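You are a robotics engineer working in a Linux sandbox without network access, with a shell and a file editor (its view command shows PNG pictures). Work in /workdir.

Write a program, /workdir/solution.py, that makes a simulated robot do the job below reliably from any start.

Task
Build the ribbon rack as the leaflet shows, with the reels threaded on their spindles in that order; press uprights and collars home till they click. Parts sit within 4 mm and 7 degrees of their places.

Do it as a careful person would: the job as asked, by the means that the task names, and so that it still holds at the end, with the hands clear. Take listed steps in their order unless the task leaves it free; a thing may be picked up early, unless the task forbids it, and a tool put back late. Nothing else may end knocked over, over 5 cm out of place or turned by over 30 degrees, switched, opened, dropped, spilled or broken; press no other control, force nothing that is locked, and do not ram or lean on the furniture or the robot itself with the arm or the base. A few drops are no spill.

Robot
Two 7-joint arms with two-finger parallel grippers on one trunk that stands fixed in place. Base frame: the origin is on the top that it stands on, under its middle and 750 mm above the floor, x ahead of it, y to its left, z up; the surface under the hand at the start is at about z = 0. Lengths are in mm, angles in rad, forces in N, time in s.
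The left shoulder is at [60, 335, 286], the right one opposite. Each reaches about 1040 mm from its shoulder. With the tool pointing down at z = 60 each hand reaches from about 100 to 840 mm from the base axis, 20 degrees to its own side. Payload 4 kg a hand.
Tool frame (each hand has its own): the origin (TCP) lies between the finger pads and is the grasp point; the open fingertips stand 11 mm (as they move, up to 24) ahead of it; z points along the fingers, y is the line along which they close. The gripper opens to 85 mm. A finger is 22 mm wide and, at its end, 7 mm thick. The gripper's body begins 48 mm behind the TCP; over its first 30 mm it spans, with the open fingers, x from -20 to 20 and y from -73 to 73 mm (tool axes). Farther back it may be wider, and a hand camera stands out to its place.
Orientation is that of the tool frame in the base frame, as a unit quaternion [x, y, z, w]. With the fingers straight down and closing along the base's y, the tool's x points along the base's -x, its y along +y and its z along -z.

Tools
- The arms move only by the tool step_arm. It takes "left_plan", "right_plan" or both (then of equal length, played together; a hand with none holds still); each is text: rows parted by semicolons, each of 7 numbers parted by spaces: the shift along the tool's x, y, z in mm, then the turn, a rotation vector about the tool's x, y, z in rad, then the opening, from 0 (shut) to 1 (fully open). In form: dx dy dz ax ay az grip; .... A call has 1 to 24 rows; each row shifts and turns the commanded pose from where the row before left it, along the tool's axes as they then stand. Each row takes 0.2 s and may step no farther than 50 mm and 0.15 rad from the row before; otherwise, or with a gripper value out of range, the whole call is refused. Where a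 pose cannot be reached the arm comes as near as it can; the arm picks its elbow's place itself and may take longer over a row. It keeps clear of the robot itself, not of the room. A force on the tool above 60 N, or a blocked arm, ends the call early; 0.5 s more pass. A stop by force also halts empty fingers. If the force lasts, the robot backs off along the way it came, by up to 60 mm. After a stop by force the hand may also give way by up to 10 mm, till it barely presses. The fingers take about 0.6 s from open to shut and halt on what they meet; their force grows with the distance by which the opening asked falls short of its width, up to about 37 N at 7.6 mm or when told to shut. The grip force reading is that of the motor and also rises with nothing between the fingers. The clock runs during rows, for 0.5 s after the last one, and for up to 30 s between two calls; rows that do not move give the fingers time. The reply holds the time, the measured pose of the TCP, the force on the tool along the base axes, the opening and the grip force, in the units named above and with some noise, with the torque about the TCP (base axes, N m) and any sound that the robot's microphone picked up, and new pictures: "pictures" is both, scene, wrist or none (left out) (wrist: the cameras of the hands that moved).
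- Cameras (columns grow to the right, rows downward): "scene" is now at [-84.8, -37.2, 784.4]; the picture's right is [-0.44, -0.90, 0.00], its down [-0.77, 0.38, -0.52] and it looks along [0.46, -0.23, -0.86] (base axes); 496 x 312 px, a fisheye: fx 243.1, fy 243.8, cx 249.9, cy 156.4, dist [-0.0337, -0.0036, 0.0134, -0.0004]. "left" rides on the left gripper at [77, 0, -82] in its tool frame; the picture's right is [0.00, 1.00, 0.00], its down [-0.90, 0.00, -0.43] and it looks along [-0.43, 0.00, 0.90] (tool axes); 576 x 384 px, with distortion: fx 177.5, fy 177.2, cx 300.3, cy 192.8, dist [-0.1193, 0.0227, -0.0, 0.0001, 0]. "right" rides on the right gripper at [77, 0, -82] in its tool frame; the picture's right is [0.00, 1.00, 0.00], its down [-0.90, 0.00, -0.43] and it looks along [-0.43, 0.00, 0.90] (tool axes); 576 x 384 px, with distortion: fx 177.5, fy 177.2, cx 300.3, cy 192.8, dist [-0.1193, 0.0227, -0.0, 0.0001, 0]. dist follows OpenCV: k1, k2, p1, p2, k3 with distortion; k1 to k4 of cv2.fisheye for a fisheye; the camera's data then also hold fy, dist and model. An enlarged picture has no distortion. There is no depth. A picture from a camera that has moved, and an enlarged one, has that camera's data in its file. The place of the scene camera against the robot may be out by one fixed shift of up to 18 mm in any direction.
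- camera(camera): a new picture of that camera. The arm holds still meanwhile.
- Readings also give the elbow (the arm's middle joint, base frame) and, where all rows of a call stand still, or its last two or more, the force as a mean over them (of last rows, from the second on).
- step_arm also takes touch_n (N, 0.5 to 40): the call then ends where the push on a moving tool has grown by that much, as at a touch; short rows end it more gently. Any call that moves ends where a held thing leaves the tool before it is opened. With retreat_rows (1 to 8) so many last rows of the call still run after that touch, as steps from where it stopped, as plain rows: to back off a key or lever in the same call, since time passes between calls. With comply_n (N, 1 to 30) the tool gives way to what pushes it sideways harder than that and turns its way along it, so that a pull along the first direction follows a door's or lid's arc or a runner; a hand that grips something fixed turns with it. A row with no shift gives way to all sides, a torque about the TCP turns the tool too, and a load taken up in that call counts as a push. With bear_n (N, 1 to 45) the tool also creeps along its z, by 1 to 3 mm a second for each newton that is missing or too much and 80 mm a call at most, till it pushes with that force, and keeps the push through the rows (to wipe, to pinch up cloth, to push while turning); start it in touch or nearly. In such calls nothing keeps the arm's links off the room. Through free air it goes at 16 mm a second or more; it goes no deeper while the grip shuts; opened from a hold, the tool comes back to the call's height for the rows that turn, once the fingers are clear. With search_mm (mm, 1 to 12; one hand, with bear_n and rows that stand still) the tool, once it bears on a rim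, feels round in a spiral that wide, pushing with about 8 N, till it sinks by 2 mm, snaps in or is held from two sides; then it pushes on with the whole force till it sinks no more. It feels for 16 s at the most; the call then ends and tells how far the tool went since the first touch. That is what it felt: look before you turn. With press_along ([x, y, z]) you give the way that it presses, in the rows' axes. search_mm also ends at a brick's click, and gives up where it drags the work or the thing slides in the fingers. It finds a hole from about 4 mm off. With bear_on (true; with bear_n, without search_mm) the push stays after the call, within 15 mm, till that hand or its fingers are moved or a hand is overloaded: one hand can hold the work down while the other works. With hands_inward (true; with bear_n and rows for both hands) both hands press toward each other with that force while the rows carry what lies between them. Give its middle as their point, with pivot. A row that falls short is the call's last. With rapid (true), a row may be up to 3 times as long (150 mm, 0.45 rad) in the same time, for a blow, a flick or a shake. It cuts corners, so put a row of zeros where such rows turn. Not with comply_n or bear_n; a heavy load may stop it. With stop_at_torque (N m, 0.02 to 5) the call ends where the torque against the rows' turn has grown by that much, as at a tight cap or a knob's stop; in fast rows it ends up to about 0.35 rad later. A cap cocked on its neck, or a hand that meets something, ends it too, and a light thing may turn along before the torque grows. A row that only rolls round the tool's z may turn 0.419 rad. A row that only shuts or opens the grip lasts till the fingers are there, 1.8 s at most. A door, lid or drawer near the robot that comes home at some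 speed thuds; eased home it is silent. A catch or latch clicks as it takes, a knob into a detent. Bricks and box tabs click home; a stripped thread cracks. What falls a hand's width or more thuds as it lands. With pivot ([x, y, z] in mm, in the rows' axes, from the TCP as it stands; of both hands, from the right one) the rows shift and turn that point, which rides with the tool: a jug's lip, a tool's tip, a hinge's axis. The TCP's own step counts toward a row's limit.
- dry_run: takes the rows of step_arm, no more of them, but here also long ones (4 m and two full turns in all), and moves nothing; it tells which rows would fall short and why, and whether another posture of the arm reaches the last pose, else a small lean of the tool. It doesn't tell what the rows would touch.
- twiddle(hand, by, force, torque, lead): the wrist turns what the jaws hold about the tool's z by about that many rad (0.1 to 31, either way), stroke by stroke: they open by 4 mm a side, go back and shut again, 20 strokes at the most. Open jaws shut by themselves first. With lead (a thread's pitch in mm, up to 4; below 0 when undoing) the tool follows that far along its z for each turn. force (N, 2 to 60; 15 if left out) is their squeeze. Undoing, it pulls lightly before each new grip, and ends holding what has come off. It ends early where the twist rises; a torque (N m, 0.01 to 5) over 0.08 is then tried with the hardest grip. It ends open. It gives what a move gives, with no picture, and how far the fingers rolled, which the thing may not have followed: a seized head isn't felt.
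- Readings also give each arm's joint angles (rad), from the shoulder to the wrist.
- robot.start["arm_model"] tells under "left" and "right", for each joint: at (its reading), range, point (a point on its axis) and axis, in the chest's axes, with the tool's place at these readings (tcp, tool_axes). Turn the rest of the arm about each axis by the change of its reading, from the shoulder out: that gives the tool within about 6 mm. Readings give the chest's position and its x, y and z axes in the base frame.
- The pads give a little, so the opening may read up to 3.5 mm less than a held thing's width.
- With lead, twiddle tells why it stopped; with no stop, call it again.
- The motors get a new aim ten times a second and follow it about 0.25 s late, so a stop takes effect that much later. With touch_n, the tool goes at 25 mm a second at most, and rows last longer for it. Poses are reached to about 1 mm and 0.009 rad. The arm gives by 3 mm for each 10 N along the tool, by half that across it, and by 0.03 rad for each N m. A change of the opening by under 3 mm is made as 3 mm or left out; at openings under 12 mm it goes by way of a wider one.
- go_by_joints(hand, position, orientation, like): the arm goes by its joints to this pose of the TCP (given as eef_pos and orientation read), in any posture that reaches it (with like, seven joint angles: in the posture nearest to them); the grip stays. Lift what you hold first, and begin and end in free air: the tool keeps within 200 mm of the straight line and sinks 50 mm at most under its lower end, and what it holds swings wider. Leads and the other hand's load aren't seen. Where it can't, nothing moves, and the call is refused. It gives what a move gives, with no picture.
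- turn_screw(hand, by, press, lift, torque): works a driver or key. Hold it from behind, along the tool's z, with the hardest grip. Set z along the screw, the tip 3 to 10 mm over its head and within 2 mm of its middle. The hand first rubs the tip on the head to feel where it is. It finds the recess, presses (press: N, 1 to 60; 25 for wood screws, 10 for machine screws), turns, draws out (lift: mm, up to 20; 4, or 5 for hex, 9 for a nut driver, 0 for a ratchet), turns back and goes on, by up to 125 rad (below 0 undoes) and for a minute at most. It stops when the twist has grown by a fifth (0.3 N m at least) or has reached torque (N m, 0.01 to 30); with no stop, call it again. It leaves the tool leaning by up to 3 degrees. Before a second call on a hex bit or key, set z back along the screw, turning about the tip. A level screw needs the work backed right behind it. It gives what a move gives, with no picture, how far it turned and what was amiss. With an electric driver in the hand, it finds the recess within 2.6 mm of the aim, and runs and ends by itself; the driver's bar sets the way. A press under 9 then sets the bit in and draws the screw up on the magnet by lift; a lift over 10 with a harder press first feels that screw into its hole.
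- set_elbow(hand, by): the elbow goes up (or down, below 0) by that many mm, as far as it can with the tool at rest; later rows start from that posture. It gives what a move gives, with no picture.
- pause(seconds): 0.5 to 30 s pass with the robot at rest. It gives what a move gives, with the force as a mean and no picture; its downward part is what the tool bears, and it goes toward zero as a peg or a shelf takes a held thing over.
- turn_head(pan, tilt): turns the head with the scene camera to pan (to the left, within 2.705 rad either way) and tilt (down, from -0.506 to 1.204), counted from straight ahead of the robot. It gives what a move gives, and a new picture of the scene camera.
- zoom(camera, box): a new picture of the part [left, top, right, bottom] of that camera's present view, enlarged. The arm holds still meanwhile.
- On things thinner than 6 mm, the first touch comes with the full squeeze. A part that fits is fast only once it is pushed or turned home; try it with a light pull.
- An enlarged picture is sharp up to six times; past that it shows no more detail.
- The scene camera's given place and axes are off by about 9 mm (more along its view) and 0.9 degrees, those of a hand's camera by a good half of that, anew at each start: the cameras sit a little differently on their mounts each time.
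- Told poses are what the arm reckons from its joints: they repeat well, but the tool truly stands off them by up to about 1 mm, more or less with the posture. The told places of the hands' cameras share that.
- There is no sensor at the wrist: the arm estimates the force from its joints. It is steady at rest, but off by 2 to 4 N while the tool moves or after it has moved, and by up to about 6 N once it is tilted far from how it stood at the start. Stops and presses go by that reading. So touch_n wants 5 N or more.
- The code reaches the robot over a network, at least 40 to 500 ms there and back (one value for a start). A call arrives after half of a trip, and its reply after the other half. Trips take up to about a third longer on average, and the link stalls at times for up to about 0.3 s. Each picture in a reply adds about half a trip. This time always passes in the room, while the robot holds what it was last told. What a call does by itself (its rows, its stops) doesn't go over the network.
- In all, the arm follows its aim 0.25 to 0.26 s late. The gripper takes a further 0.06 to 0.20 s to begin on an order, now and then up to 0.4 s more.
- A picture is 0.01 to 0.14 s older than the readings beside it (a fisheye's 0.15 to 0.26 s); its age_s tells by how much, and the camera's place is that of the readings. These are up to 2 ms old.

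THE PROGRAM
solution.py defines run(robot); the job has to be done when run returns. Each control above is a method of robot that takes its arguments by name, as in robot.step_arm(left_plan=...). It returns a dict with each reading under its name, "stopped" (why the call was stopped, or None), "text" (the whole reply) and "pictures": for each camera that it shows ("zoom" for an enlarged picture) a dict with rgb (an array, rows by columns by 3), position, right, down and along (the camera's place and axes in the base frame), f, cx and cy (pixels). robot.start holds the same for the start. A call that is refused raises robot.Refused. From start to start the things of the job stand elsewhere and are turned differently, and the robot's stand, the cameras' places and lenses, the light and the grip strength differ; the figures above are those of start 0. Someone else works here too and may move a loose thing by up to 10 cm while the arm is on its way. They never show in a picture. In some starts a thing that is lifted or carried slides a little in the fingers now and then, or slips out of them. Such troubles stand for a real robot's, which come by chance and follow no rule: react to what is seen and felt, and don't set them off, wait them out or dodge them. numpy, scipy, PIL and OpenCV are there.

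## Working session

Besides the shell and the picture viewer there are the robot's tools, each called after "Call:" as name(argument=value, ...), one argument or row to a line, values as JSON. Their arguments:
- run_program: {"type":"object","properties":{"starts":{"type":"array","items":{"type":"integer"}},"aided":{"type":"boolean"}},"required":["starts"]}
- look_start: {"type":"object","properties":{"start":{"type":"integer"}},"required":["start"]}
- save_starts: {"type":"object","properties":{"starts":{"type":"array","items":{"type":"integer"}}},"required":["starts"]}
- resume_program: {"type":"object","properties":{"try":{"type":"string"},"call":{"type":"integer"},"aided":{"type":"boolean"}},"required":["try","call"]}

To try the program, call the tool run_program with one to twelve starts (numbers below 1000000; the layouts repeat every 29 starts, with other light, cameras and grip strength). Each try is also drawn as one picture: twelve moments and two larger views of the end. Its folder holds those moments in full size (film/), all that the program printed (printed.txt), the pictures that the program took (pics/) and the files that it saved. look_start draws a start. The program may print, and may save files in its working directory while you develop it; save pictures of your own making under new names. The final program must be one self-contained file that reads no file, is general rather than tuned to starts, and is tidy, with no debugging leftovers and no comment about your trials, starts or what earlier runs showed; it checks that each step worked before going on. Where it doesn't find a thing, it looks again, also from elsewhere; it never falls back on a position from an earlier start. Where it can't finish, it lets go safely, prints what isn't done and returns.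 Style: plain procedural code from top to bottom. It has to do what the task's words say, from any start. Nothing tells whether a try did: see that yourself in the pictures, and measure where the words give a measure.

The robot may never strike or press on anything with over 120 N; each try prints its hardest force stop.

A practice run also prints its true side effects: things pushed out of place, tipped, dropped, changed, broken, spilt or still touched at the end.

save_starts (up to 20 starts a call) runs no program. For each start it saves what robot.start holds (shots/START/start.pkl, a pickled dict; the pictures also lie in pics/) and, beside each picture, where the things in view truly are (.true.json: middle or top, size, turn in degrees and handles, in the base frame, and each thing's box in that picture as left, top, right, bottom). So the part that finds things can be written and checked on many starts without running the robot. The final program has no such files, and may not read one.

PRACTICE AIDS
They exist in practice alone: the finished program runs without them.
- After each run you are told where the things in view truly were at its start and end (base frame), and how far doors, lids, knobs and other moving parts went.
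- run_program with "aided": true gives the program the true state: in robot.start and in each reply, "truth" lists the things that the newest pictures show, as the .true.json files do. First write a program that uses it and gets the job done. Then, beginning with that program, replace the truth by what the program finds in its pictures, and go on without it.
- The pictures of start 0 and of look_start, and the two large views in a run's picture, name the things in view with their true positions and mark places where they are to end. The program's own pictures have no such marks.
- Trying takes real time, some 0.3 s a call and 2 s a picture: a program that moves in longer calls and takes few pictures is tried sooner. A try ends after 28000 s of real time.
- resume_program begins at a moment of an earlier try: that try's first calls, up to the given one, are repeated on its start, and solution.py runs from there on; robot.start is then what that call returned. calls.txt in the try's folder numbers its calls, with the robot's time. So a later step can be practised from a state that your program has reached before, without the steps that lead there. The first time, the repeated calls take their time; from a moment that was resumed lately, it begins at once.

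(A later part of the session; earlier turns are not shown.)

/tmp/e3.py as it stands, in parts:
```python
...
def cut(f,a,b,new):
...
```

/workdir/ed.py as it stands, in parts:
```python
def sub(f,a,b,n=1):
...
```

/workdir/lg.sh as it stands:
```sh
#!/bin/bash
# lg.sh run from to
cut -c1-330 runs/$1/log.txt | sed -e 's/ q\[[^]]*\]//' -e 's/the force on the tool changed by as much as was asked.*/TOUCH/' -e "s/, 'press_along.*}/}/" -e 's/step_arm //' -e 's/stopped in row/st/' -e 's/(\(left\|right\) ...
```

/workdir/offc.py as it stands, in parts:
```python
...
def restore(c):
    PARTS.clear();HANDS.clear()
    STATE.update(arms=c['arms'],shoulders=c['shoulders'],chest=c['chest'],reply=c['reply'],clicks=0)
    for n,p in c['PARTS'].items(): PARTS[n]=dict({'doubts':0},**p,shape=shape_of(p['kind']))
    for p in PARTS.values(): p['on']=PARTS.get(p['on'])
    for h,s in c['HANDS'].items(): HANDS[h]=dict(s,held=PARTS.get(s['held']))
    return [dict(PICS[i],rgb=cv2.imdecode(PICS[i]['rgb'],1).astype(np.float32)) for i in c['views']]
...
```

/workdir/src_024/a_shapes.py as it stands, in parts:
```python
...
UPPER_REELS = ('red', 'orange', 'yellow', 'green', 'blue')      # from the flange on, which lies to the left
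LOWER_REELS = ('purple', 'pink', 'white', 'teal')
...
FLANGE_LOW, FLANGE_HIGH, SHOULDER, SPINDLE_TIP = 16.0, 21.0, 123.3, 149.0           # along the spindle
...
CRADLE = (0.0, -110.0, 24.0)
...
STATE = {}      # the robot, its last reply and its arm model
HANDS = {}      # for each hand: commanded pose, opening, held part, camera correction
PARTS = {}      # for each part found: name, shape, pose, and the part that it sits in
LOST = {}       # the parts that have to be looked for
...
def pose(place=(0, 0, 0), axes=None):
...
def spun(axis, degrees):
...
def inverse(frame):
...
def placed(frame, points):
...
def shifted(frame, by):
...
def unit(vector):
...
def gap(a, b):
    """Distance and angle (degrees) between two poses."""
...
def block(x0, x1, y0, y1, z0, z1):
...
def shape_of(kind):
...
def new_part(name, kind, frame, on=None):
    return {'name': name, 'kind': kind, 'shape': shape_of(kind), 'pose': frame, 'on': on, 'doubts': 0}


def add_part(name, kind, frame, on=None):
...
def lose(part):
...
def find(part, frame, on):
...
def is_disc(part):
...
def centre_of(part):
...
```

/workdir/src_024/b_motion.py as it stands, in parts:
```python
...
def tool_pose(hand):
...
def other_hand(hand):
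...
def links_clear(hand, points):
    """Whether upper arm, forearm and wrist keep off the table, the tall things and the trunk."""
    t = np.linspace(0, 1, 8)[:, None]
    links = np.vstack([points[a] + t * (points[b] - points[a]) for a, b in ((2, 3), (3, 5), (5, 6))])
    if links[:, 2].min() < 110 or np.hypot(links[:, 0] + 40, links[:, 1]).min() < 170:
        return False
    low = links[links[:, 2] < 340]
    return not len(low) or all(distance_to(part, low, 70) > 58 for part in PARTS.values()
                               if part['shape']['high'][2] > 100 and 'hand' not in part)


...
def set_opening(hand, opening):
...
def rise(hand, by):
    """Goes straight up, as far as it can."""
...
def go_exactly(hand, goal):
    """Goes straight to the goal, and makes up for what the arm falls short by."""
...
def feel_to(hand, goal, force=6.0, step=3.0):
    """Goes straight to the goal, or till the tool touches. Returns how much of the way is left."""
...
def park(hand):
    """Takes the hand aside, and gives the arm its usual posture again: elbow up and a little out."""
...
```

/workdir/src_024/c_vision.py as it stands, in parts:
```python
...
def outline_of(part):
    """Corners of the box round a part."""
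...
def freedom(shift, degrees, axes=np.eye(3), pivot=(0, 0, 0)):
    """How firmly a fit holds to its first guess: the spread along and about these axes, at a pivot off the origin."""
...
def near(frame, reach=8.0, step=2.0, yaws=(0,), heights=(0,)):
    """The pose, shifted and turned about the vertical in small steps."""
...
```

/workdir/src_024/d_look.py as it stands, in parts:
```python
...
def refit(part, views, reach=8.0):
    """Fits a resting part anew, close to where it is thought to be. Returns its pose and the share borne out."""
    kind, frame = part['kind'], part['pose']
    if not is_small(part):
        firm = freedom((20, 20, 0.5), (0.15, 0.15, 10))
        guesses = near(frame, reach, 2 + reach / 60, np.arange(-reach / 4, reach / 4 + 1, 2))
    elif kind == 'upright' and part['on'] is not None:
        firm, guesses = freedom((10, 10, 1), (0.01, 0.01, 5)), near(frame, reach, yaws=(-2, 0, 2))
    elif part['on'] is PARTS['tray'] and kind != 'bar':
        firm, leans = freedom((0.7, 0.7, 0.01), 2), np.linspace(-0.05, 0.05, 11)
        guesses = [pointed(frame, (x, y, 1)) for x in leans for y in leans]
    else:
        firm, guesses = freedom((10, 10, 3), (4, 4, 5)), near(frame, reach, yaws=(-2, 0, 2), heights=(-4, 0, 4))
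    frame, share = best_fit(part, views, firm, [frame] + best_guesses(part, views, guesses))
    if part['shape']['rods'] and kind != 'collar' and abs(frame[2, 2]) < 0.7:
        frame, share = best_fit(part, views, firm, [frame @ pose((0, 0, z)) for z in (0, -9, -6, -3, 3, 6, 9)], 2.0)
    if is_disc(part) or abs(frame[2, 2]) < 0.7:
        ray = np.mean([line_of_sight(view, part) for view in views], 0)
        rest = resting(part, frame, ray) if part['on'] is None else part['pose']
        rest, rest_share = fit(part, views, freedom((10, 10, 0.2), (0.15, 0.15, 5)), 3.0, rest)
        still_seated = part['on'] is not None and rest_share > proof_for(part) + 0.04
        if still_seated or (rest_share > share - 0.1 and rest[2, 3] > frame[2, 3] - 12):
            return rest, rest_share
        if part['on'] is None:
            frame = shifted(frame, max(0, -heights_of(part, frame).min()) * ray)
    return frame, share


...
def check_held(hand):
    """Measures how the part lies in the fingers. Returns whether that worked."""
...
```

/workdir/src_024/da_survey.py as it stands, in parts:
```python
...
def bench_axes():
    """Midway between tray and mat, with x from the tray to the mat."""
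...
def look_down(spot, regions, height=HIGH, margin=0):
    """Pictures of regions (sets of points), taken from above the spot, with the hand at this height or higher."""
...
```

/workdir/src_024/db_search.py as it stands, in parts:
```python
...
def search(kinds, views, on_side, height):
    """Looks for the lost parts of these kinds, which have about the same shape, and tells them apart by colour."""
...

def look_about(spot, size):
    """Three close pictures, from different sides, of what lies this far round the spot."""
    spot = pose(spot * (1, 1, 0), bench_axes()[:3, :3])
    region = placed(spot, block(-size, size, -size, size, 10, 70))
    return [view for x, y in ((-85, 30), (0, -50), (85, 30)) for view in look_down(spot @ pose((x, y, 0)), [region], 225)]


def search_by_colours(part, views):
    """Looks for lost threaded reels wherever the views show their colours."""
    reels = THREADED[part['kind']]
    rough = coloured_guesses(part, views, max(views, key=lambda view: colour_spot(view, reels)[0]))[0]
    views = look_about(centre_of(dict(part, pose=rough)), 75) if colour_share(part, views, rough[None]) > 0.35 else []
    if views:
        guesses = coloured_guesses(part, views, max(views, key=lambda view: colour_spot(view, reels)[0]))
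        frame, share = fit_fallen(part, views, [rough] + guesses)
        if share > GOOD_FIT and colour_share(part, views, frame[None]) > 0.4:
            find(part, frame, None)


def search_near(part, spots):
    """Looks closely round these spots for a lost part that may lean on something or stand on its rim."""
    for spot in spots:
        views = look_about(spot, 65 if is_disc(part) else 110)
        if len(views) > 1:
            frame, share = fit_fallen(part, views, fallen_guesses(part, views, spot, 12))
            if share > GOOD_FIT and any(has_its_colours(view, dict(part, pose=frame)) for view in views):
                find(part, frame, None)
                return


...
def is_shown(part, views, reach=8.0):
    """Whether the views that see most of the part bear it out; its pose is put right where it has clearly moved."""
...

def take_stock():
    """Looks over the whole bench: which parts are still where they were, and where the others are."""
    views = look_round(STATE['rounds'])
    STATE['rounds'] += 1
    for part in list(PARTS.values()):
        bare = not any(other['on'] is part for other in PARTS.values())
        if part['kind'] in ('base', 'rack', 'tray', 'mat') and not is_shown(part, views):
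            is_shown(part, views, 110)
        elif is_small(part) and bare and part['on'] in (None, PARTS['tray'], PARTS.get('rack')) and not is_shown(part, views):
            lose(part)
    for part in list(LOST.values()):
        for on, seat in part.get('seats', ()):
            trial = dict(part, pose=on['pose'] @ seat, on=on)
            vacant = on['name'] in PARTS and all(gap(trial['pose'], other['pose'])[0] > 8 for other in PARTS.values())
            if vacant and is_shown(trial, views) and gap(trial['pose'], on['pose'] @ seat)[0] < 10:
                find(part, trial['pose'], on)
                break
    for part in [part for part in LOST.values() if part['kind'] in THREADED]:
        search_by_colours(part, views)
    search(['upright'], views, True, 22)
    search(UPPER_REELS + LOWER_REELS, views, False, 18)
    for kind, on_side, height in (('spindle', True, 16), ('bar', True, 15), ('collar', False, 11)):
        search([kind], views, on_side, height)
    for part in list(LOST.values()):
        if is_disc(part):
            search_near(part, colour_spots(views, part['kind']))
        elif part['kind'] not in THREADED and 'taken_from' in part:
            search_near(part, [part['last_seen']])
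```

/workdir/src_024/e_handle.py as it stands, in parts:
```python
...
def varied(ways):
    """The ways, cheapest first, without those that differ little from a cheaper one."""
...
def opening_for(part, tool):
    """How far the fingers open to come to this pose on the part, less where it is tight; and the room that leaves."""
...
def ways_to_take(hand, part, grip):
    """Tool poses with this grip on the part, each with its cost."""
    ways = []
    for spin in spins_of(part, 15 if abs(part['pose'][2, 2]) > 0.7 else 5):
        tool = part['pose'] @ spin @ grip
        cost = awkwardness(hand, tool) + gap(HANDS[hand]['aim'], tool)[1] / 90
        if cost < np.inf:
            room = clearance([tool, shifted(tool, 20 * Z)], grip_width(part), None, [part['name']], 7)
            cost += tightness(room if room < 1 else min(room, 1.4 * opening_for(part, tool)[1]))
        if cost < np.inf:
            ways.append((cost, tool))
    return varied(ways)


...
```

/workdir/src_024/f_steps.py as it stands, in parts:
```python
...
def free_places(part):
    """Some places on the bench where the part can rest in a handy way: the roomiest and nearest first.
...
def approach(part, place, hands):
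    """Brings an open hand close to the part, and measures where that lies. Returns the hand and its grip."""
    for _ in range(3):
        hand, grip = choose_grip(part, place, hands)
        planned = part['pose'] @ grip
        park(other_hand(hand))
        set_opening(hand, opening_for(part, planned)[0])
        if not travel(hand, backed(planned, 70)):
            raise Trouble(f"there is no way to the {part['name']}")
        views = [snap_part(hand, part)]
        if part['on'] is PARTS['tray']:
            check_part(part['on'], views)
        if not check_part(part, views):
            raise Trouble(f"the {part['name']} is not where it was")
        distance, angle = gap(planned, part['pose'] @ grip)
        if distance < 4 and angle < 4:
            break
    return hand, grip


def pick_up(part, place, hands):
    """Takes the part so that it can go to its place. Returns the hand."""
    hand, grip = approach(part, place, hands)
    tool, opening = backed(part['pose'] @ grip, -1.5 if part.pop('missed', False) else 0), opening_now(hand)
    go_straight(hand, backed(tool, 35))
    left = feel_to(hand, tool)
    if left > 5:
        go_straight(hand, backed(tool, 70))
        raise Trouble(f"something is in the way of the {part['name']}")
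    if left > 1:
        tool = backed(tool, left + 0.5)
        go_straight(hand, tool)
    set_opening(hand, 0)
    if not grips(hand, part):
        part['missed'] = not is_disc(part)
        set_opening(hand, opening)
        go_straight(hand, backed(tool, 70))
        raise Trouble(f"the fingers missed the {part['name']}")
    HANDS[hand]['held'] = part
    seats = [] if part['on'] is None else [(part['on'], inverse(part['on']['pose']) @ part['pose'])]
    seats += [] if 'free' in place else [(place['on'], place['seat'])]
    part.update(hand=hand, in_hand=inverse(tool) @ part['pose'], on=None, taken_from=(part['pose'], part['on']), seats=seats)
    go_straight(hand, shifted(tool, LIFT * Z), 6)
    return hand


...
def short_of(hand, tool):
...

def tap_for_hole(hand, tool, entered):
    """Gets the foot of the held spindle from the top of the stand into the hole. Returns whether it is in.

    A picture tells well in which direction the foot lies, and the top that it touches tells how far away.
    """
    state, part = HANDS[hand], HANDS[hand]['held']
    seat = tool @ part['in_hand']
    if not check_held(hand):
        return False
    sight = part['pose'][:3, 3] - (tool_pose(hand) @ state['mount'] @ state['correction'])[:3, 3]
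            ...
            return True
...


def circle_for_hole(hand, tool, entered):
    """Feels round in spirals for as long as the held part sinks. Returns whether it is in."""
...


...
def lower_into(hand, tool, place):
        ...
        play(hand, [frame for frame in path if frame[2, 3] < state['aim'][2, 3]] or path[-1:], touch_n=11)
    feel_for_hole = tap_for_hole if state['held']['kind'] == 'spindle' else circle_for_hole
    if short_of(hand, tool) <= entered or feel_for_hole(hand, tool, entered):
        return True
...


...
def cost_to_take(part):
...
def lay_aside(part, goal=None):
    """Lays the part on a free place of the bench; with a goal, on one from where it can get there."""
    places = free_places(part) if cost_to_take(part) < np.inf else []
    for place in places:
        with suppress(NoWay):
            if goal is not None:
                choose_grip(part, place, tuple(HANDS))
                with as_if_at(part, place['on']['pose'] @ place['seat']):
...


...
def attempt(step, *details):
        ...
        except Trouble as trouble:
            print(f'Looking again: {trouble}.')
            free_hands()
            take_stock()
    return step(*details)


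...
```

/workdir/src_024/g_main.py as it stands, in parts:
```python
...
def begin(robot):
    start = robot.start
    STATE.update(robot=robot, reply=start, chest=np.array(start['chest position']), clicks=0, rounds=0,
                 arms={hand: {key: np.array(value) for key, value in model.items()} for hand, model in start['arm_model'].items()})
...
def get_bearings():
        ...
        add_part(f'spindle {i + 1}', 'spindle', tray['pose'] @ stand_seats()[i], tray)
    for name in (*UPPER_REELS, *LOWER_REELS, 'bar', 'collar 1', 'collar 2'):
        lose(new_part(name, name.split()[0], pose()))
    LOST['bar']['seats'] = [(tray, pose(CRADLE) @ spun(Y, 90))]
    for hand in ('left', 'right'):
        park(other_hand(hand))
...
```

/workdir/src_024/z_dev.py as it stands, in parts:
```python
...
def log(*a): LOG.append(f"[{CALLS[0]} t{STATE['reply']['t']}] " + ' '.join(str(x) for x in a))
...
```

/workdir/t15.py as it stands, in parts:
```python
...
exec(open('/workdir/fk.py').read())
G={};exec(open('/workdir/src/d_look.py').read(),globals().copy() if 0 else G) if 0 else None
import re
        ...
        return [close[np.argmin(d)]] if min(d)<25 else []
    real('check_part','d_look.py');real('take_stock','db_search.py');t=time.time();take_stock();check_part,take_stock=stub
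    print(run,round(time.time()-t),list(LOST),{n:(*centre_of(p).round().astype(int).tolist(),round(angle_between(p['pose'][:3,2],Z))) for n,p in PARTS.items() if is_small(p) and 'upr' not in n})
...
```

```bash
cd /workdir; cat > /tmp/q3.py <<'EOF'
import glob,re,collections
N=collections.Counter()
for f in sorted(glob.glob('runs/02[0-24]*/log.txt')):
    part=None;L=open(f).read().split('\n')
    for i,l in enumerate(L):
        m=re.search(r' held (\w+)',l)
        if m and 'fit' in l: part=m[1]
        if "{'touch_n': 6}" in l: N[part]+=1
        if 'search_mm' in l and 'start37' not in f:
            e=lambda s: re.search(r' e\[([^\]]*)\]',s)[1]
            print(f[5:16],part,l.split()[0],'| e1',e(L[i-2]),'| went',re.search(r'touch: (\[[^\]]*\])',l)[1] if 'touch: [' in l else l[-60:],'| e after',e(L[i+1]))
print(N)
EOF
python3 /tmp/q3.py
```

```text
020_start0/ blue 254 | e1  1.6 -0.6 20.2 | went [0.1, 1.1, -0.1] | e after  0.9 -1.4 24. 
020_start1/ upright 100 | e1  0.5 -0.1 12.1 | went [0.4, 0.1, -9.9] | e after -0.1  0.1  3.2
020_start1/ white 435 | e1 1.3 1.  9.5 | went [-2.0, -2.1, -51.9] | e after -0.1  0.1 -0.9
020_start10 white 384 | e1  0.4 -0.6  9.1 | went [1.4, -1.8, -51.9] | e after -0.3  0.5 -0.6
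020_start2/ upright 118 | e1 -0.4 -0.  11.1 | went [-0.9, -1.5, -9.2] | e after 0.  0.  1.5
020_start2/ upper 292 | e1 -1.1  0.2 26.7 | went [-0.3, -4.9, -42.4] | e after  0.2 -0.4  1.9
020_start3/ upright 92 | e1 -0.4 -0.1 11.8 | went [0.7, -1.0, -8.1] | e after 0.2 0.  2.2
020_start3/ green 210 | e1  2.  -0.9 40.9 | went [0.1, -0.9, -0.3] | e after -0.1 -0.3  2.4
020_start4/ upright 136 | e1 -0.1  0.1 13.4 | went [-0.7, -3.0, -9.6] | e after 0.2 0.3 3.1
020_start5/ upright 97 | e1  0.3  0.3 11.  | went [-1.6, 3.9, -8.0] | e after  0.3  0.  -0.1
020_start5/ orange 226 | e1 -0.2  0.1 24.  | went [-0.1, 0.9, -79.9] | e after 0.  0.  0.1
020_start8/ yellow 212 | e1 -0.  -1.2 13.  | went [-3.0, 0.3, -1.9] | e after -0.3  0.9 -0.1
020_start8/ teal 452 | e1 -0.2 -1.2 26.  | went [-0.2, 3.3, -27.0] | e after -0.5  0.   0.1
020_start9/ upright 132 | e1  0.5  0.9 13.3 | went [-1.3, -3.1, -6.8] | e after 0.  0.2 6.7
020_start9/ upright 134 | e1 -0.4 -2.2 -6.5 | went [1.2, -3.6, -3.8] | e after -0.5 -0.5  5.9
021_start0/ upright 94 | e1 -0.   0.6 11.5 | went [-4.3, 0.7, -9.0] | e after -0.1  0.3  0.1
021_start0/ upright 119 | e1 -0.6 -0.2 10.9 | went [-1.1, -1.0, -8.5] | e after 0.  0.  0.7
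021_start10 upright 135 | e1 -0.1  1.8 12.3 | went [-3.4, -2.5, -6.9] | e after -0.1  0.3  6.7
021_start10 upright 137 | e1 -2.7 -1.2 -6.8 | went [-4.3, -2.6, -5.4] | e after 0.  0.1 1.5
021_start10 red 180 | e1 -0.  -1.1 34.9 | went [0.8, -0.5, -0.1] | e after   1.8  -1.2 104.9
021_start10 white 492 | e1  0.6 -0.   8.4 | went [0.4, -3.6, -51.8] | e after -0.3  0.1 -0.6
021_start3/ upright 94 | e1  0.7 -0.1 16.5 | went [-1.9, -0.5, -2.4] | e after  0.4 -0.1  8.5
021_start3/ red 233 | e1 -0.7  1.8 60.6 | went [0.5, 0.6, -0.2] | e after   0.   -2.7 129.6
021_start3/ green 349 | e1 -0.3 -0.   4.7 | went [-0.2, 0.0, -0.3] | e after 0.  0.6 2.2
021_start4/ upright 97 | e1 -0.4  0.8 12.9 | went [1.3, -0.9, -10.6] | e after 0.  0.2 2.9
021_start4/ bar 727 | e1  1.1 -1.4 10.4 | went [-2.9, -0.5, -5.4] | e after -0.1  0.2  4.9
021_start8/ upright 106 | e1 -0.5  0.4 11.6 | went [2.1, 0.0, -10.7] | e after 0.1 0.  3.1
021_start8/ upright 130 | e1 -0.   0.1 13.5 | went [-0.1, 0.4, -12.1] | e after 0.1 0.  1.9
022_start11 yellow 203 | e1 -0.  -1.2 14.  | went [0.2, 0.4, 0.0] | e after  0.3  0.  65.8
022_start11 white 390 | e1  0.3  1.7 10.4 | went [-1.9, -1.9, -52.0] | e after -0.3  0.1  0.5
022_start12 upright 103 | e1  0.7  0.7 11.7 | went [-1.5, 2.5, -6.2] | e after 0. 0. 6.
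022_start12 upright 165 | e1 -0.3  0.1 11.6 | went [1.4, 5.2, -6.3] | e after 0.  0.2 2. 
022_start13 upright 102 | e1  0.3  0.3 11.5 | went [-5.8, 0.4, -7.8] | e after 0.2 0.  0.9
022_start13 yellow 255 | e1  0.3 -1.6 13.2 | went [0.0, 0.5, -0.1] | e after  0.7 -1.7 64.2
022_start15 upright 101 | e1  0.3  0.1 11.6 | went [-0.6, -4.1, -9.4] | e after 0. 0. 0.
022_start15 upright 126 | e1 -0.5 -0.2 11.5 | went [1.2, -1.8, -7.9] | e after 0.1 0.1 1.8
022_start2/ yellow 257 | e1  1.3  0.4 37.8 | went [1.2, -0.1, -0.1] | e after  0.2 -2.4 87.9
024_start27 teal 406 | e1  0.6 -0.6 25.4 | went [-0.1, 0.3, -0.1] | e after  0.8 -1.5 29.5
024_start27 teal 418 | e1  0.1 -1.4 25.8 | went [0.6, -0.1, 0.0] | e after  1.3 -2.5 30.1
024_start27 teal 430 | e1  1.3 -2.1 25.5 | went [0.0, 0.1, -0.1] | e after  1.6 -2.3 29.8
024_start30 red 187 | e1  1.6 -0.8 34.8 | went [0.3, -0.1, 0.0] | e after   0.9  -1.9 104.7
024_start30 red 199 | e1  1.3 -0.  34.1 | went [-2.2, 0.1, -80.6] | e after 0.  0.4 0.5
024_start30 orange 220 | e1  1.1  0.4 25.5 | went [-4.4, -0.7, -80.6] | e after  0.1 -0.3  1. 
024_start30 yellow 241 | e1  1.  -0.  13.5 | went [-0.1, 1.4, -0.1] | e after  0.7 -1.9 63.5
024_start30 yellow 253 | e1  0.8 -1.7 13.5 | went [0.0, -0.1, -1.4] | e after 0.  0.5 1.8
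024_start30 blue 297 | e1  1.8 -1.6 20.7 | went [-0.2, 0.4, -0.1] | e after  1.4 -2.3 23.1
024_start30 blue 312 | e1  2.  -3.4 20.6 | went [0.5, -0.9, 0.0] | e after  1.7 -2.5 23.8
024_start30 blue 327 | e1  1.8 -5.1 20.7 | went [-0.8, -0.5, -0.2] | e after  2.2 -3.3 24. 
024_start30 bar 677 | e1 -1.1  0.3  4.9 | went [-1.5, -0.7, -7.7] | e after  0.  -0.2  2.1
024_start32 yellow 219 | e1 -0.2 -1.9 13.  | went [2.3, 3.8, -62.0] | e after  0.1  0.3 -0.3
024_start32 white 384 | e1  0.2 -0.9 36.7 | went [-0.2, 1.6, 0.0] | e after  1.  -2.7 81.4
Counter({'red': 92, 'yellow': 72, 'green': 72, 'orange': 71, 'collar': 71, 'purple': 70, 'pink': 67, 'spindle': 66, 'white': 63, 'upright': 57, 'blue': 41, 'teal': 37, 'upper': 36, 'bar': 33, 'lower': 31})
```

```bash
cd /workdir; ./lg.sh 024_start26 305 345 | grep -v "^  " | grep "spindle" | cut -c1-150; ./lg.sh 024_start30 425 500 | grep -v "^  " | grep "spindle"| cut -c1-150;  ./lg.sh 024_start22 476 490 | cut -c1-150; grep "^  48[67] " runs/024_start22/log.txt; ./lg.sh 024_start20 360 392 | grep "pink\|^  36"| cut -c1-150
```

```text
[308 t663.5] grip case 84 spindle 2 right pitch 63 z 60 cpu 0.9
[313 t676.4] fit 72 k85 c313 rest spindle 2 0.43 d[ 7.6  7.4 -5.2] r[1.9 2.  2.7] at [ 710.1 -310.3   16.7]
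[313 t676.4] TROUBLE the spindle 2 is not where it was
[334 t719.7] fit 75 k89 c334 rest spindle 2 0.73 d[12.   7.4 -5.2] r[1.8 2.2 5.7] at [ 714.5 -310.3   16.7]
[334 t719.7] stock 98 LOST [] {'spindle 2': ([657.0, -263.0, 14.0], 92), 'teal': ([541.0, 161.0, 20.0], 0), 'pink': ([540.0, 247.0, 20.0], 0), 'purple
[334 t719.7] grip case 99 spindle 2 right pitch 72 z 82 cpu 1.5
[340 t736.1] fit 84 k100 c340 rest spindle 2 0.91 d[-2.4  1.9 -0. ] r[-0.  -0.   0.1] at [ 712.  -308.4   16.6]
[432 t854.7] grip case 130 spindle 1 right pitch 72 z 81 cpu 1.1
[436 t864.5] fit 114 k131 c436 rest spindle 1 0.44 d[6.  3.5 0.6] r[-0.4 -0.4  2.8] at [ 706.9 -211.2   17.9]
[436 t864.5] TROUBLE the spindle 1 is not where it was
[460 t904.6] fit 121 k139 c460 rest spindle 1 0.59 d[7.9 7.4 0.6] r[-0.4 -0.4  2.9] at [ 708.8 -207.4   17.9]
[460 t904.6] fit 122 k140 c460 rest spindle 1 0.72 d[3.3 4.  0.6] r[-0.4 -0.3  4.1] at [ 704.2 -210.7   17.9]
[460 t904.6] stock 145 LOST [] {'teal': ([540.0, 211.0, 20.0], 0), 'white': ([678.0, 30.0, 13.0], 0), 'pink': ([538.0, 297.0, 20.0], 0), 'purple': ([4
[460 t904.6] grip case 146 spindle 1 right pitch 72 z 81 cpu 1.1
[466 t918.9] fit 127 k147 c466 rest spindle 1 0.45 d[5.  4.3 0.6] r[-0.4 -0.4  2.3] at [ 705.9 -210.4   17.9]
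[466 t918.9] TROUBLE the spindle 1 is not where it was
[485 t954.7] fit 134 k155 c485 rest spindle 1 0.65 d[-0.9  3.4  4.5] r[-1.4 -1.5  2.3] at [ 700.  -211.3   21.7]
[485 t954.7] fit 135 k156 c485 rest spindle 1 0.67 d[-1.2  0.1  0.5] r[-0.1 -0.1  0.1] at [ 699.7 -214.6   17.8]
[491 t977.3] fit 140 k161 c491 rest spindle 1 0.77 d[-0.9  0.   2.9] r[0. 0. 0.] at [ 708.2 -206.3   17.8]
[491 t977.3] fit 141 k162 c491 close spindle 1 0.91 d[5.9 3.7 1.8] r[-2.9 -4.   1.1] at [ 708.2 -206.3   17.8]
[491 t977.3] fit 142 k162 c491 close spindle 1 0.79 d[5.9 3.7 1.8] r[-2.9 -4.   1.1] at [ 708.2 -206.3   17.8]
[491 t977.3] close spindle 1 True 2
[491 t977.3] stock 163 LOST [] {'teal': ([540.0, 211.0, 20.0], 0), 'white': ([678.0, 30.0, 13.0], 0), 'pink': ([538.0, 297.0, 20.0], 0), 'purple': ([4
[491 t977.3] grip case 164 spindle 1 right pitch 63 z 84 cpu 1.3
[495 t989.2] fit 143 k165 c495 rest spindle 1 0.90 d[ 1.  -1.6 -0.5] r[ 0.1  0.1 -0.1] at [ 708.8 -208.    17.7]
  476 left 21r  t983.5 p[489.2, -9.1, 343.1] e[-0.9  0.5 -1.9] F[0.0, 3.2, -1.0] w66.4 
  477 left 20r  t988.2 p[507.9, -225.8, 115.1] e[-1.3  0.8 -1.8] F[0.4, 2.1, 1.6] w66.4 
  478 left 1r  t989.1 p[509.8, -226.2, 117.4] e[0.6 0.4 0.5] F[-0.3, 3.4, 0.1] w66.4 
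[479 t989.1] fit 112 k133 c479 rest tray 0.84 d[ 2.7  0.8 -0. ] r[-0.  -0.   1.9] at [ 541.6 -314.9    0.1]
[479 t989.1] fit 113 k134 c479 rest lower roll 0.92 d[-0.9  1.3 -0. ] r[-0.3  0.6 -0. ] at [ 480.1 -281.7    9.2]
  480 left 2r  t990.7 p[495.0, -251.6, 99.4] e[0.  0.3 0.2] F[0.3, 3.6, 0.8] w66.4 
  481 left 12r {'touch_n': 6.0} t993.8 p[480.9, -278.5, 82.1] e[ 0.1  0.5 -0. ] F[0.9, 1.6, 0.2] w66.4 
  482 left 3r  t995.5 p[481.3, -278.2, 82.5] e[0.5 0.8 0.4] F[0.9, 1.9, 0.1] w53.6 
  483 left 6r  t997.4 p[481.0, -278.6, 112.3] e[0.2 0.4 0.2] F[0.6, 3.4, -1.5] w53.6 
  484 left 18r  t1002.1 p[493.9, -157.6, 150.7] e[0.4 0.3 0.4] F[0.6, 1.9, 0.0] w53.6 
  485 left 17r  t1006.2 p[506.0, -44.6, 125.8] e[ 0.5 -0.2  0.5] F[-0.9, 1.8, 0.3] w53.6 
[486 t1006.2] fit 114 k135 c486 held lower roll 0.82 d[-11.3 -15.3 -12.4] r[ 5.6  1.8 -4. ] at [ 486.7 -132.5  112.2]
[487 t1006.2] fit 115 k136 c487 rest rack 0.85 d[ 1.  -0.8 -0.2] r[-0.1 -0.  -0.1] at [480.3 -41.2   0.1]
[487 t1006.2] TROUBLE there is no way to carry the lower roll
  488 left 18r  t1014.4 p[659.6, -76.9, 72.6] e[0.9 0.6 0.8] F[0.4, 1.7, 0.0] w53.6 
  489 left 1r  t1015.3 p[658.9, -78.1, 71.5] e[ 0.2 -0.6 -0.3] F[0.3, 3.1, -1.3] w53.6 
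[490 t1015.3] fit 116 k137 c490 held lower roll 0.93 d[-8.1  6.   7.6] r[ 0.5  5.1 -4.5] at [ 589.9 -139.4   73.1]
  360 left 13r  t702.0 p[541.0, 333.4, 97.0] e[ 0.9 -1.4  0.4] F[2.1, -2.9, 1.4] w65.9 
  361 left 1r  t702.8 p[539.6, 334.8, 96.7] e[-0.5  0.   0.1] F[3.6, -3.1, 1.4] w65.9 
[362 t702.8] fit 90 k105 c362 rest pink 1.00 d[-0.2  0.3 -0.4] r[-0.  0.  2.] at [539.9 296.5  20.6]
  363 left 2r  t704.3 p[538.6, 319.0, 64.2] e[-0.5 -0.2 -0.9] F[0.4, -3.2, 1.5] w65.9 
  364 left 12r {'touch_n': 6.0} t707.3 p[538.9, 303.8, 34.0] e[-0.7  0.5  0.1] F[0.4, -2.8, 2.6] w65.9 
  365 left 3r  t709.2 p[539.1, 304.0, 34.0] e[-0.5  0.7  0.1] F[0.8, -2.8, 2.0] w0.0 
  366 left 3r  t711.0 p[539.1, 304.0, 34.1] e[-0.5  0.7  0.2] F[0.9, -3.1, 2.4] w66.3 
  367 left 4r  t712.7 p[538.6, 335.4, 96.9] e[0.1 0.4 0.7] F[1.5, -3.7, 0.0] w66.3 
[367 t712.7] TROUBLE the fingers missed the pink
  368 left 6r  t714.5 p[539.4, 335.7, 200.9] e[0.9 0.7 0.9] F[0.4, -3.5, 1.3] w66.3 
  369 left 3r  t716.4 p[539.4, 335.4, 200.4] e[0.9 0.4 0.4] F[0.6, -3.1, 1.2] w85.0 
[387 t739.7] fit 94 k110 c387 rest pink 0.08 d[-8.9  4.2 -0.1] r[-0.  0. -2.] at [530.9 300.8  20.5]
[387 t739.7] fit 95 k111 c387 rest pink 0.08 d[-7.8 10.9 -0.1] r[ 0.  0. -2.] at [532.1 307.4  20.5]
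[387 t739.7] fit 96 k112 c387 rest pink 0.10 d[-2.7 10.1 -0.1] r[ 0.  0. -2.] at [537.2 306.6  20.5]
[387 t739.7] fit 102 k118 c387 rest pink 0.85 d[ 0.4  0.1 -2.4] r[ 4.  -0.1  2. ] at [497.7 221.3  20.5]
[387 t739.7] stock 119 LOST [] {'teal': ([572.0, 220.0, 21.0], 0), 'purple': ([480.0, -275.0, 42.0], 0), 'white': ([677.0, -28.0, 13.0], 0), 'spindle 
[387 t739.7] grip case 120 pink left pitch 27 z 13 cpu 0.5
[392 t754.2] fit 103 k121 c392 rest pink 1.00 d[ 0.1  0.8 -0.4] r[ 0.  0. -2.] at [497.7 222.2  20.6]
```

```bash
cd /workdir; cat > /tmp/q3.py <<'EOF'
import glob,re,collections
R=[]
for f in sorted(glob.glob('runs/02[0-4]*/log.txt')):
    L=open(f).read().split('\n');i=[k for k,l in enumerate(L) if 'look_round' in l]
    if not i: continue
    D=collections.defaultdict(list)
    for l in L[i[0]+1:]:
        if not ' fit ' in l: break
        m=re.search(r'rest (spindle \d|upright \d|bar) ([\d.]+)',l)
        if m: D[m[1]].append(float(m[2]))
    R+=[(k.split()[0],max(v)) for k,v in D.items()]
for k in ('spindle','upright','bar'): print(k,sorted(v for n,v in R if n==k))
EOF
python3 /tmp/q3.py
```

```text
spindle [0.26, 0.31, 0.32, 0.33, 0.34, 0.34, 0.35, 0.36, 0.36, 0.36, 0.36, 0.37, 0.38, 0.38, 0.39, 0.39, 0.39, 0.4, 0.4, 0.41, 0.42, 0.43, 0.43, 0.44, 0.44, 0.44, 0.44, 0.45, 0.45, 0.46, 0.47, 0.49, 0.49, 0.49, 0.5, 0.63, 0.65, 0.68, 0.74, 0.76, 0.77, 0.77, 0.78, 0.79, 0.8, 0.81, 0.82, 0.83, 0.83, 0.84, 0.84, 0.84, 0.85, 0.85, 0.86, 0.86, 0.86, 0.86, 0.86, 0.87, 0.87, 0.87, 0.87, 0.89, 0.89, 0.9, 0.9, 0.9, 0.9, 0.91, 0.91, 0.91, 0.91, 0.91, 0.91, 0.92, 0.94, 0.94]
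upright [0.75, 0.76, 0.77, 0.77, 0.77, 0.79, 0.79, 0.8, 0.8, 0.81, 0.81, 0.81, 0.81, 0.81, 0.82, 0.82, 0.82, 0.83, 0.83, 0.83, 0.84, 0.84, 0.84, 0.84, 0.85, 0.85, 0.85, 0.85, 0.85, 0.85, 0.85, 0.85, 0.85, 0.85, 0.86, 0.86, 0.86, 0.87, 0.87, 0.87, 0.87, 0.87, 0.87, 0.87, 0.88, 0.88, 0.88, 0.88, 0.88, 0.88, 0.88, 0.89, 0.89, 0.89, 0.89, 0.89, 0.89, 0.89, 0.9, 0.9, 0.9, 0.9, 0.9, 0.9, 0.9, 0.9, 0.9, 0.91, 0.91, 0.91, 0.91, 0.91, 0.91, 0.92, 0.92, 0.92, 0.93]
bar [0.0, 0.0, 0.0, 0.01, 0.02, 0.02, 0.02, 0.02, 0.03, 0.03, 0.03, 0.03, 0.04, 0.04, 0.04, 0.06, 0.07, 0.08, 0.08, 0.08, 0.08, 0.09, 0.09, 0.09, 0.1, 0.14, 0.15, 0.17, 0.21, 0.26, 0.31, 0.34, 0.65, 0.66, 0.76, 0.77, 0.77, 0.78, 0.81]
```

```bash
cd /workdir; cat > /tmp/ed1.py <<'EOF'
exec(open('/tmp/e3.py').read())
sub('b_motion.py','''    """Whether upper arm, forearm and wrist keep off the table, the tall things and the trunk."""''','''    """Whether upper arm, forearm and wrist keep off the table, the tall things, the trunk and the other shoulder."""''')
sub('b_motion.py','''    if links[:, 2].min() < 110 or np.hypot(links[:, 0] + 40, links[:, 1]).min() < 170:
''','''    posts = np.array([(-40, 0), STATE['shoulders'][other_hand(hand)][:2]])
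    if links[:, 2].min() < 110 or np.linalg.norm(links[:, None, :2] - posts, axis=2).min() < 170:
''')
sub('a_shapes.py','''    return {'name': name, 'kind': kind, 'shape': shape_of(kind), 'pose': frame, 'on': on, 'doubts': 0}
''','''    """A part at this pose, maybe seated in another. Its seats are where it is looked for first, should it get lost."""
    return {'name': name, 'kind': kind, 'shape': shape_of(kind), 'pose': frame, 'on': on, 'doubts': 0, 'seats': seats_at(frame, on)}


def seats_at(frame, on):
    return [] if on is None else [(on, inverse(on['pose']) @ frame)]
''')
sub('f_steps.py','''    seats = [] if part['on'] is None else [(part['on'], inverse(part['on']['pose']) @ part['pose'])]
    seats += [] if 'free' in place else [(place['on'], place['seat'])]
''','''    seats = seats_at(part['pose'], part['on']) + ([] if 'free' in place else [(place['on'], place['seat'])])
''')
sub('g_main.py','''    for name in (*UPPER_REELS, *LOWER_REELS, 'bar', 'collar 1', 'collar 2'):
        lose(new_part(name, name.split()[0], pose()))
    LOST['bar']['seats'] = [(tray, pose(CRADLE) @ spun(Y, 90))]
''','''    add_part('bar', 'bar', tray['pose'] @ pose(CRADLE) @ spun(Y, 90), tray)
    for name in (*UPPER_REELS, *LOWER_REELS, 'collar 1', 'collar 2'):
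        lose(new_part(name, name.split()[0], pose()))
''')
sub('g_main.py',"clicks=0, rounds=0,","clicks=0, rounds=0, takes=[], failed=[],")
cut('db_search.py','def look_about(','def search_by_colours','''def look_about(points):
    """Three close pictures of these points, from different sides."""
    spot = pose(points.mean(0) * (1, 1, 0), bench_axes()[:3, :3])
    return [view for x, y in ((-85, 30), (0, -50), (85, 30)) for view in look_down(spot @ pose((x, y, 0)), [points], 225, 14)]


def space_round(spot, size):
    return placed(pose(spot * (1, 1, 0), bench_axes()[:3, :3]), block(-size, size, -size, size, 10, 70))


''')
sub('db_search.py',"look_about(centre_of(dict(part, pose=rough)), 75) if","look_about(space_round(centre_of(dict(part, pose=rough)), 60)) if")
sub('db_search.py',"look_about(spot, 65 if is_disc(part) else 110)","look_about(space_round(spot, 50 if is_disc(part) else 95))")
sub('db_search.py','''    for part in list(LOST.values()):
        for on, seat in part.get('seats', ()):
            trial = dict(part, pose=on['pose'] @ seat, on=on)
            vacant = on['name'] in PARTS and all(gap(trial['pose'], other['pose'])[0] > 8 for other in PARTS.values())
            if vacant and is_shown(trial, views) and gap(trial['pose'], on['pose'] @ seat)[0] < 10:
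                find(part, trial['pose'], on)
                break
''','''    for part in list(LOST.values()):
        search_seats(part, views)
''')
sub('db_search.py','''def take_stock():''','''def search_seats(part, views):
    """Looks for a lost part where it has sat or was to sit: in these views, and then from close by."""
    for close, (on, seat) in product((False, True), part['seats']):
        trial = dict(part, pose=on['pose'] @ seat, on=on)
        if on['name'] in PARTS and all(gap(trial['pose'], other['pose'])[0] > 8 for other in PARTS.values()):
            if is_shown(trial, look_about(outline_of(trial)) if close else views) and gap(trial['pose'], on['pose'] @ seat)[0] < 10:
                find(part, trial['pose'], on)
                return


def take_stock():''')
sub('e_handle.py','''    """Tool poses with this grip on the part, each with its cost."""''','''    """Tool poses with this grip on the part, each with its cost; those that have gone wrong before cost more."""''')
sub('e_handle.py','''        if cost < np.inf:
            ways.append((cost, tool))
    return varied(ways)''','''        if cost < np.inf:
            ways.append((cost + 10 * sum(max(gap(tool, failed)) < 25 for failed in STATE['failed']), tool))
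    return varied(ways)''')
sub('f_steps.py','''        park(other_hand(hand))
        set_opening(hand, opening_for(part, planned)[0])''','''        STATE['takes'] = [planned]
        park(other_hand(hand))
        set_opening(hand, opening_for(part, planned)[0])''')
sub('f_steps.py','''            print(f'Looking again: {trouble}.')
''','''            print(f'Looking again: {trouble}.')
            STATE['failed'] += STATE['takes']
''')
sub('f_steps.py','''    places = free_places(part) if cost_to_take(part) < np.inf else []
''','''    places = free_places(part) if cost_to_take(part) < np.inf else []
    hands = sorted(HANDS, key=lambda hand: np.linalg.norm(centre_of(part) - STATE['shoulders'][hand]))
''')
s=open('src/f_steps.py').read().replace("tuple(HANDS))","hands)");open('src/f_steps.py','w').write(s)
sub('d_look.py','''    else:
        firm, guesses = freedom((10, 10, 3), (4, 4, 5)), near(frame, reach, yaws=(-2, 0, 2), heights=(-4, 0, 4))
''','''    else:
        reach, most = (14, 6) if part['on'] is None and kind in ('spindle', 'bar') else (reach, 2)      # these may have rolled
        firm, guesses = freedom((10, 10, 3), (4, 4, 5)), near(frame, reach, yaws=range(-most, most + 1, 2), heights=(-4, 0, 4))
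''')
cut('f_steps.py','def tap_for_hole(','def circle_for_hole','''def tap_about(hand, tool, entered, offsets):
    """Lowers the held part at these offsets from the pose, one after another, till it slides in. Returns whether it does."""
    for offset in offsets:
        goal, height = shifted(tool, offset), short_of(hand, tool) + 4
        rise(hand, tool[2, 3] + height - HANDS[hand]['aim'][2, 3])
        go_exactly(hand, shifted(goal, height * Z))
        if feel_to(hand, goal, 9) < entered:
            return True
    return False


def tap_for_shaft(hand, tool, entered):
    """Gets the held reel or collar past the spindle's tip or shoulder. Returns whether it is past."""
    back = -unit(tool[:3, 0] * (1, 1, 0))
    ways = [placed(spun(Z, angle), -back) for angle in (0, 180, 60, -60, 120, -120)]
    return tap_about(hand, tool, entered, [far * way for far in (1.2, 2.4) for way in ways])


def tap_for_hole(hand, tool, entered):
    """Gets the foot of the held spindle from the top of the stand into the hole. Returns whether it is in.

    A picture tells well in which direction the foot lies, and the top that it touches tells how far away.
    """
    state, part = HANDS[hand], HANDS[hand]['held']
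    seat = tool @ part['in_hand']
    if not check_held(hand):
        return False
    sight = part['pose'][:3, 3] - (tool_pose(hand) @ state['mount'] @ state['correction'])[:3, 3]
    touching = shifted(part['pose'], sight * (seat[2, 3] + FLANGE_LOW - part['pose'][2, 3]) / sight[2])
    offsets = [far * unit(sight * (1, 1, 0)) for far in (0, 1.6, -1.6, 3.2, -3.2)]
    return tap_about(hand, seat @ inverse(touching) @ tool_pose(hand), entered, offsets)


''')
sub('f_steps.py','''    back = -unit(tool[:3, 0] * (1, 1, 0))
    ways = [placed(spun(Z, angle), -back) for angle in (0, 180, 60, -60, 120, -120)]''','''    ways = [placed(spun(Z, angle), unit(tool[:3, 0] * (1, 1, 0))) for angle in (0, 180, 60, -60, 120, -120)]''')
sub('f_steps.py','''    feel_for_hole = tap_for_hole if state['held']['kind'] == 'spindle' else circle_for_hole
''','''    feel_for_hole = tap_for_shaft if is_disc(state['held']) else tap_for_hole if state['held']['kind'] == 'spindle' else circle_for_hole
''')
EOF
python3 /tmp/ed1.py; sed -i "s/reply=c\['reply'\],clicks=0)/reply=c['reply'],clicks=0,failed=[],takes=[])/" offc.py; python3 mk.py dev.py; sed -n 54,135p src/c_vision.py; sed -n 185,303p src/c_vision.py
```

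```text
2259 lines ['a_shapes.py', 'b_motion.py', 'c_vision.py', 'd_look.py', 'da_survey.py', 'db_search.py', 'e_handle.py', 'f_steps.py', 'g_main.py', 'z_dev.py']
def outline_of(part):
    """Corners of the box round a part."""
    return placed(part['pose'], block(*np.c_[part['shape']['low'], part['shape']['high']].ravel()))


def sample(image, spots):
    flat = spots.reshape(-1, 2).astype(np.float32)
    rows = -(-len(flat) // 1024)
    grid = np.resize(flat, (rows, 1024, 2))
    values = cv2.remap(image, grid, None, cv2.INTER_LINEAR, borderMode=cv2.BORDER_REPLICATE)
    return values.reshape(rows * 1024, -1)[:len(flat)].reshape(*spots.shape[:-1], -1)


def in_sight(view, points, but=None):
    """Which points lie in the picture and are hidden neither by the hand nor by a known part."""
    eye, spots = eye_pose(view)[:3, 3], pixels(view, points)
    seen = ((spots > 4) & (spots < np.array(view['rgb'].shape[1::-1]) - 5)).all(1)
    blockers = [(fingers_shape(view['opening']), view['tool'], 1.5)]
    blockers += [(part['shape'], part['pose'], -0.3) for part in PARTS.values() if part['name'] != but]
    for shape, frame, grow in blockers:
        if seen.any():
            seen[seen] = ~hidden_by(shape, frame, points[seen], eye, grow)
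    return seen


@lru_cache(maxsize=None)
def fingers_shape(opening):
    return make_shape(hand_shape(opening)['pieces'][:8], spacing=0)


def edges_from(eye, shape, frame):
    """Edge samples of the shape, in its own axes, that face the eye."""
    local = placed(inverse(frame), eye)
    edges = [shape['edges']]
    for radius, z0, z1 in shape['rods']:
        if np.hypot(*local[:2]) > 1.5 * radius:
            half = np.arccos(radius / np.hypot(*local[:2]))
            for bearing in np.arctan2(local[1], local[0]) + np.array([-half, half]):
                x, y = radius * np.cos(bearing), radius * np.sin(bearing)
                edges.append(line((x, y, z0), (x, y, z1), 3.0))
    edges = np.vstack(edges)
    across = np.linalg.norm(np.cross(unit(local - edges[:, :3]), edges[:, 3:]), axis=1) > 0.25
    return edges[across & ~hidden_by(shape, frame, placed(frame, edges[:, :3]), eye, -0.7)]


def edges_in(view, part, frame):
    """Edge samples of the part, in its own axes, that the view would show with the part at this pose."""
    edges = edges_from(eye_pose(view)[:3, 3], part['shape'], frame)
    return edges[in_sight(view, placed(frame, edges[:, :3]), part['name'])]


def edge_offsets(view, points, directions, reach):
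    """For each edge sample: its pixel, its normal, how far along that the picture has an edge, and how clear that is."""
    spots = pixels(view, points)
    along = unit(pixels(view, points + 0.1 * directions) - spots)
    normal = along[:, ::-1] * (-1, 1)
    steps = np.arange(-reach - 1.5, reach + 1.6, 0.5)
    probes = (spots[:, None, None] + steps[:, None, None] * normal[:, None, None]
              + np.arange(-2, 3)[:, None] * along[:, None, None])
    profile = sample(view['rgb'], probes).mean(2)
    slope = np.linalg.norm(profile[:, 2:] - profile[:, :-2], axis=2) * 11 / np.sqrt(profile.mean((1, 2))[:, None] + 8)
    before, here, after, steps = slope[:, :-2], slope[:, 1:-1], slope[:, 2:], steps[2:-2]
    merit = np.where((here >= before) & (here > after), np.sqrt(here) * np.exp(-(steps / reach) ** 2), 0)
    best = np.arange(len(points)), merit.argmax(1)
    offset = steps[best[1]] + 0.25 * (before[best] - after[best]) / (before[best] - 2 * here[best] + after[best] - 1e-9)
    clear = np.where(merit[best] > 0, np.clip((here[best] - 2) / 8, 0, 1), 0)
    return spots, normal, np.where(clear > 0, offset, 0), clear


def edge_terms(view, part, frame, edges, reach):
    """For each edge sample: its offset (px), weight, slope against a small move of the part, and clearness."""
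    eye = eye_pose(view)
    points = placed(frame, edges[:, :3])
    local = placed(inverse(eye), points)
    reach = float(np.clip(reach * view['f'] / np.median(local[:, 2]), 2.0, 24.0))
    _, normal, offset, clear = edge_offsets(view, points, edges[:, 3:] @ frame[:3, :3].T, reach)
    slope = view['f'] / local[:, 2:] * np.c_[normal, -(normal * local[:, :2]).sum(1) / local[:, 2]] @ eye[:3, :3].T
    weight = clear / (1 + (offset / (0.35 * reach)) ** 2) ** 2
    return offset, weight, np.c_[slope, np.cross(points - frame[:3, 3], slope)], clear


def chroma(hue, saturation):
def fit(part, views, firm, reach=4.0, guess=None):
    """Fits the part's edges to the views. Returns its pose and the share of its edges that the pictures bear out."""
    guess = part['pose'] if guess is None else guess
    frame, shown, slack = guess, [], 1.1 if part['kind'] in THREADED else 0.5
    for i, now in enumerate(np.r_[np.geomspace(reach, slack + 0.1, 7), slack + 0.1]):
        if i % 3 == 0:
            shown = [(suited(view, part), edges_in(view, part, frame)) for view in views]
            shown = [(view, edges) for view, edges in shown if len(edges) > 7]
        normal = firm.copy()
        pull = -firm @ move_between(guess, frame)
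        agreed = []
        for view, edges in shown:
            offset, weight, slope, clear = edge_terms(view, part, frame, edges, now)
            weight = weight * 0.5 * min(1.0, 0.8 / now)
            normal += slope.T @ (slope * weight[:, None])
            pull += slope.T @ (offset * weight)
            allowed = np.maximum(1.2, slack * np.linalg.norm(slope[:, :3], axis=1))
            agreed.append(np.minimum(1, 2 * clear) / (1 + np.abs(offset / allowed) ** 4))
        if not agreed:
            return guess, 0.0
        frame = nudged(frame, np.linalg.solve(normal, pull))
    return frame, float(np.concatenate(agreed).mean())


def edge_field(image, blur):
    """For each pixel the doubled direction of its colour edge, up to 1 long, smeared over blur pixels."""
    soft = np.sqrt(image + 8) * 22
    dx, dy = cv2.Sobel(soft, cv2.CV_32F, 1, 0) / 8, cv2.Sobel(soft, cv2.CV_32F, 0, 1) / 8
    xx, yy, xy = (dx * dx).sum(2), (dy * dy).sum(2), (dx * dy).sum(2)
    field = np.dstack([xx - yy, 2 * xy]) / (xx + yy + 40)[..., None]
    return cv2.GaussianBlur(field, (0, 0), blur)


def across_doubled(along):
    """What the edge field holds on edges that run along these directions."""
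    return np.stack([along[..., 1] ** 2 - along[..., 0] ** 2, -2 * along[..., 0] * along[..., 1]], -1)


def distinct(part, frames, count, apart):
    """The first so many of these poses of the part that lie this far apart."""
    marks, chosen = (part['shape']['low'], part['shape']['high']), []
    for frame in frames:
        if len(chosen) < count and all(np.abs(placed(frame, marks) - placed(other, marks)).max() > apart for other in chosen):
            chosen.append(frame)
    return chosen


def best_guesses(part, views, guesses, blur=1.5, count=3, apart=4.0):
    """Of many poses close to the part's, the few whose edges agree best with the views."""
    guesses = np.reshape(guesses, (-1, 4, 4))
    score = np.zeros(len(guesses))
    for view in views:
        edges = edges_in(view, part, part['pose'])
        if len(edges) < 8:
            continue
        edges = edges[::-(-len(edges) // 150)]
        scale = view['f'] / np.linalg.norm(placed(part['pose'], edges[:, :3].mean(0)) - eye_pose(view)[:3, 3])
        field = edge_field(suited(view, part)['rgb'], max(1.0, blur * scale))
        points = edges[:, :3] @ guesses[:, :3, :3].transpose(0, 2, 1) + guesses[:, None, :3, 3]
        spots = pixels(view, points)
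        along = unit(pixels(view, points + 0.1 * edges[:, 3:] @ guesses[:, :3, :3].transpose(0, 2, 1)) - spots)
        score += (sample(field, spots) * across_doubled(along)).sum(2).mean(1)
    return distinct(part, guesses[np.argsort(-score)[:400]], count, apart)


def best_fit(part, views, firm, guesses, reach=3.0):
    return max((fit(part, views, firm, reach, guess) for guess in guesses), key=lambda found: found[1])


def near(frame, reach=8.0, step=2.0, yaws=(0,), heights=(0,)):
    """The pose, shifted and turned about the vertical in small steps."""
    steps = np.arange(-reach, reach + 0.1, step)
    turned = [nudged(frame, np.radians([0, 0, 0, 0, 0, yaw])) for yaw in yaws]
    return [shifted(each, (x, y, z)) for each in turned for x in steps for y in steps for z in heights]


def line_of_sight(view, part):
    """The step towards the camera that raises the part by 1 mm."""
    ray = eye_pose(view)[:3, 3] - placed(part['pose'], middle_of(part['shape']))
    return ray / ray[2]


def look_alikes(part, ray):
    """Poses of a loose part that differ in height, slant or end for end, and look much the same along the ray."""
    middle, leans = pose(middle_of(part['shape'])), np.linspace(-0.6, 0.6, 11)
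    frame = part['pose'] @ middle
    if abs(frame[2, 2]) < 0.7:
        flips = (pose(), spun(X, 180)) if part['kind'] == 'spindle' else (pose(),)
        turned = [pointed(each, each[:3, 2] + lean * ray) @ flip for each in near(frame, 0, 1, range(-6, 7, 3))
                  for lean in np.linspace(-0.18, 0.18, 7) for flip in flips]
        leaned = [each @ pose((0, 0, z)) for each in turned for z in range(-36, 37, 3)]
    else:
        top = pose(part['shape']['high'] * Z)
        leaned = [pointed(frame @ top, (x, y, 1)) @ inverse(pivot) for x in leans for y in leans for pivot in (top, pose())]
    slides = np.array([pose(up * ray) for up in range(-8, 25, 4)])
    return (slides[:, None] @ np.array(leaned) @ inverse(middle)).reshape(-1, 4, 4)


def above_ground(part, frames):
    """At which of these poses the part's core lies clear of the table and of the large things."""
    shape = part['shape']
    core = middle_of(shape) + np.linspace(-0.4, 0.4, 9)[:, None] * (shape['high'] - shape['low']) * Z
    points = (core @ frames[:, :3, :3].transpose(0, 2, 1) + frames[:, None, :3, 3]).reshape(-1, 3)
    clear = points[:, 2] > -1
    for other in PARTS.values():
        if other['kind'] in ('tray', 'mat', 'base', 'rack'):
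            clear &= distances_to(other, points) > -1
    return clear.reshape(len(frames), -1).all(1)


def fit_loose(part, views, ray):
    """Fits a part whose height and slant are hardly known. Returns its pose and the share borne out."""
    guesses, fits = look_alikes(part, ray), [(part['pose'], 0.0)]
    for rough in best_guesses(part, views, guesses[above_ground(part, guesses)], 1.5, 8, 4):
        for guess in best_guesses(part, views, near(rough, 3, 1.5, (-1, 0, 1), (-3, 0, 3)), 0.8, 1):
            fits.append(fit(part, views, freedom(6, 6), 3.0, guess))
    return max(fits, key=lambda found: found[1] * above_ground(part, found[0][None])[0])
```

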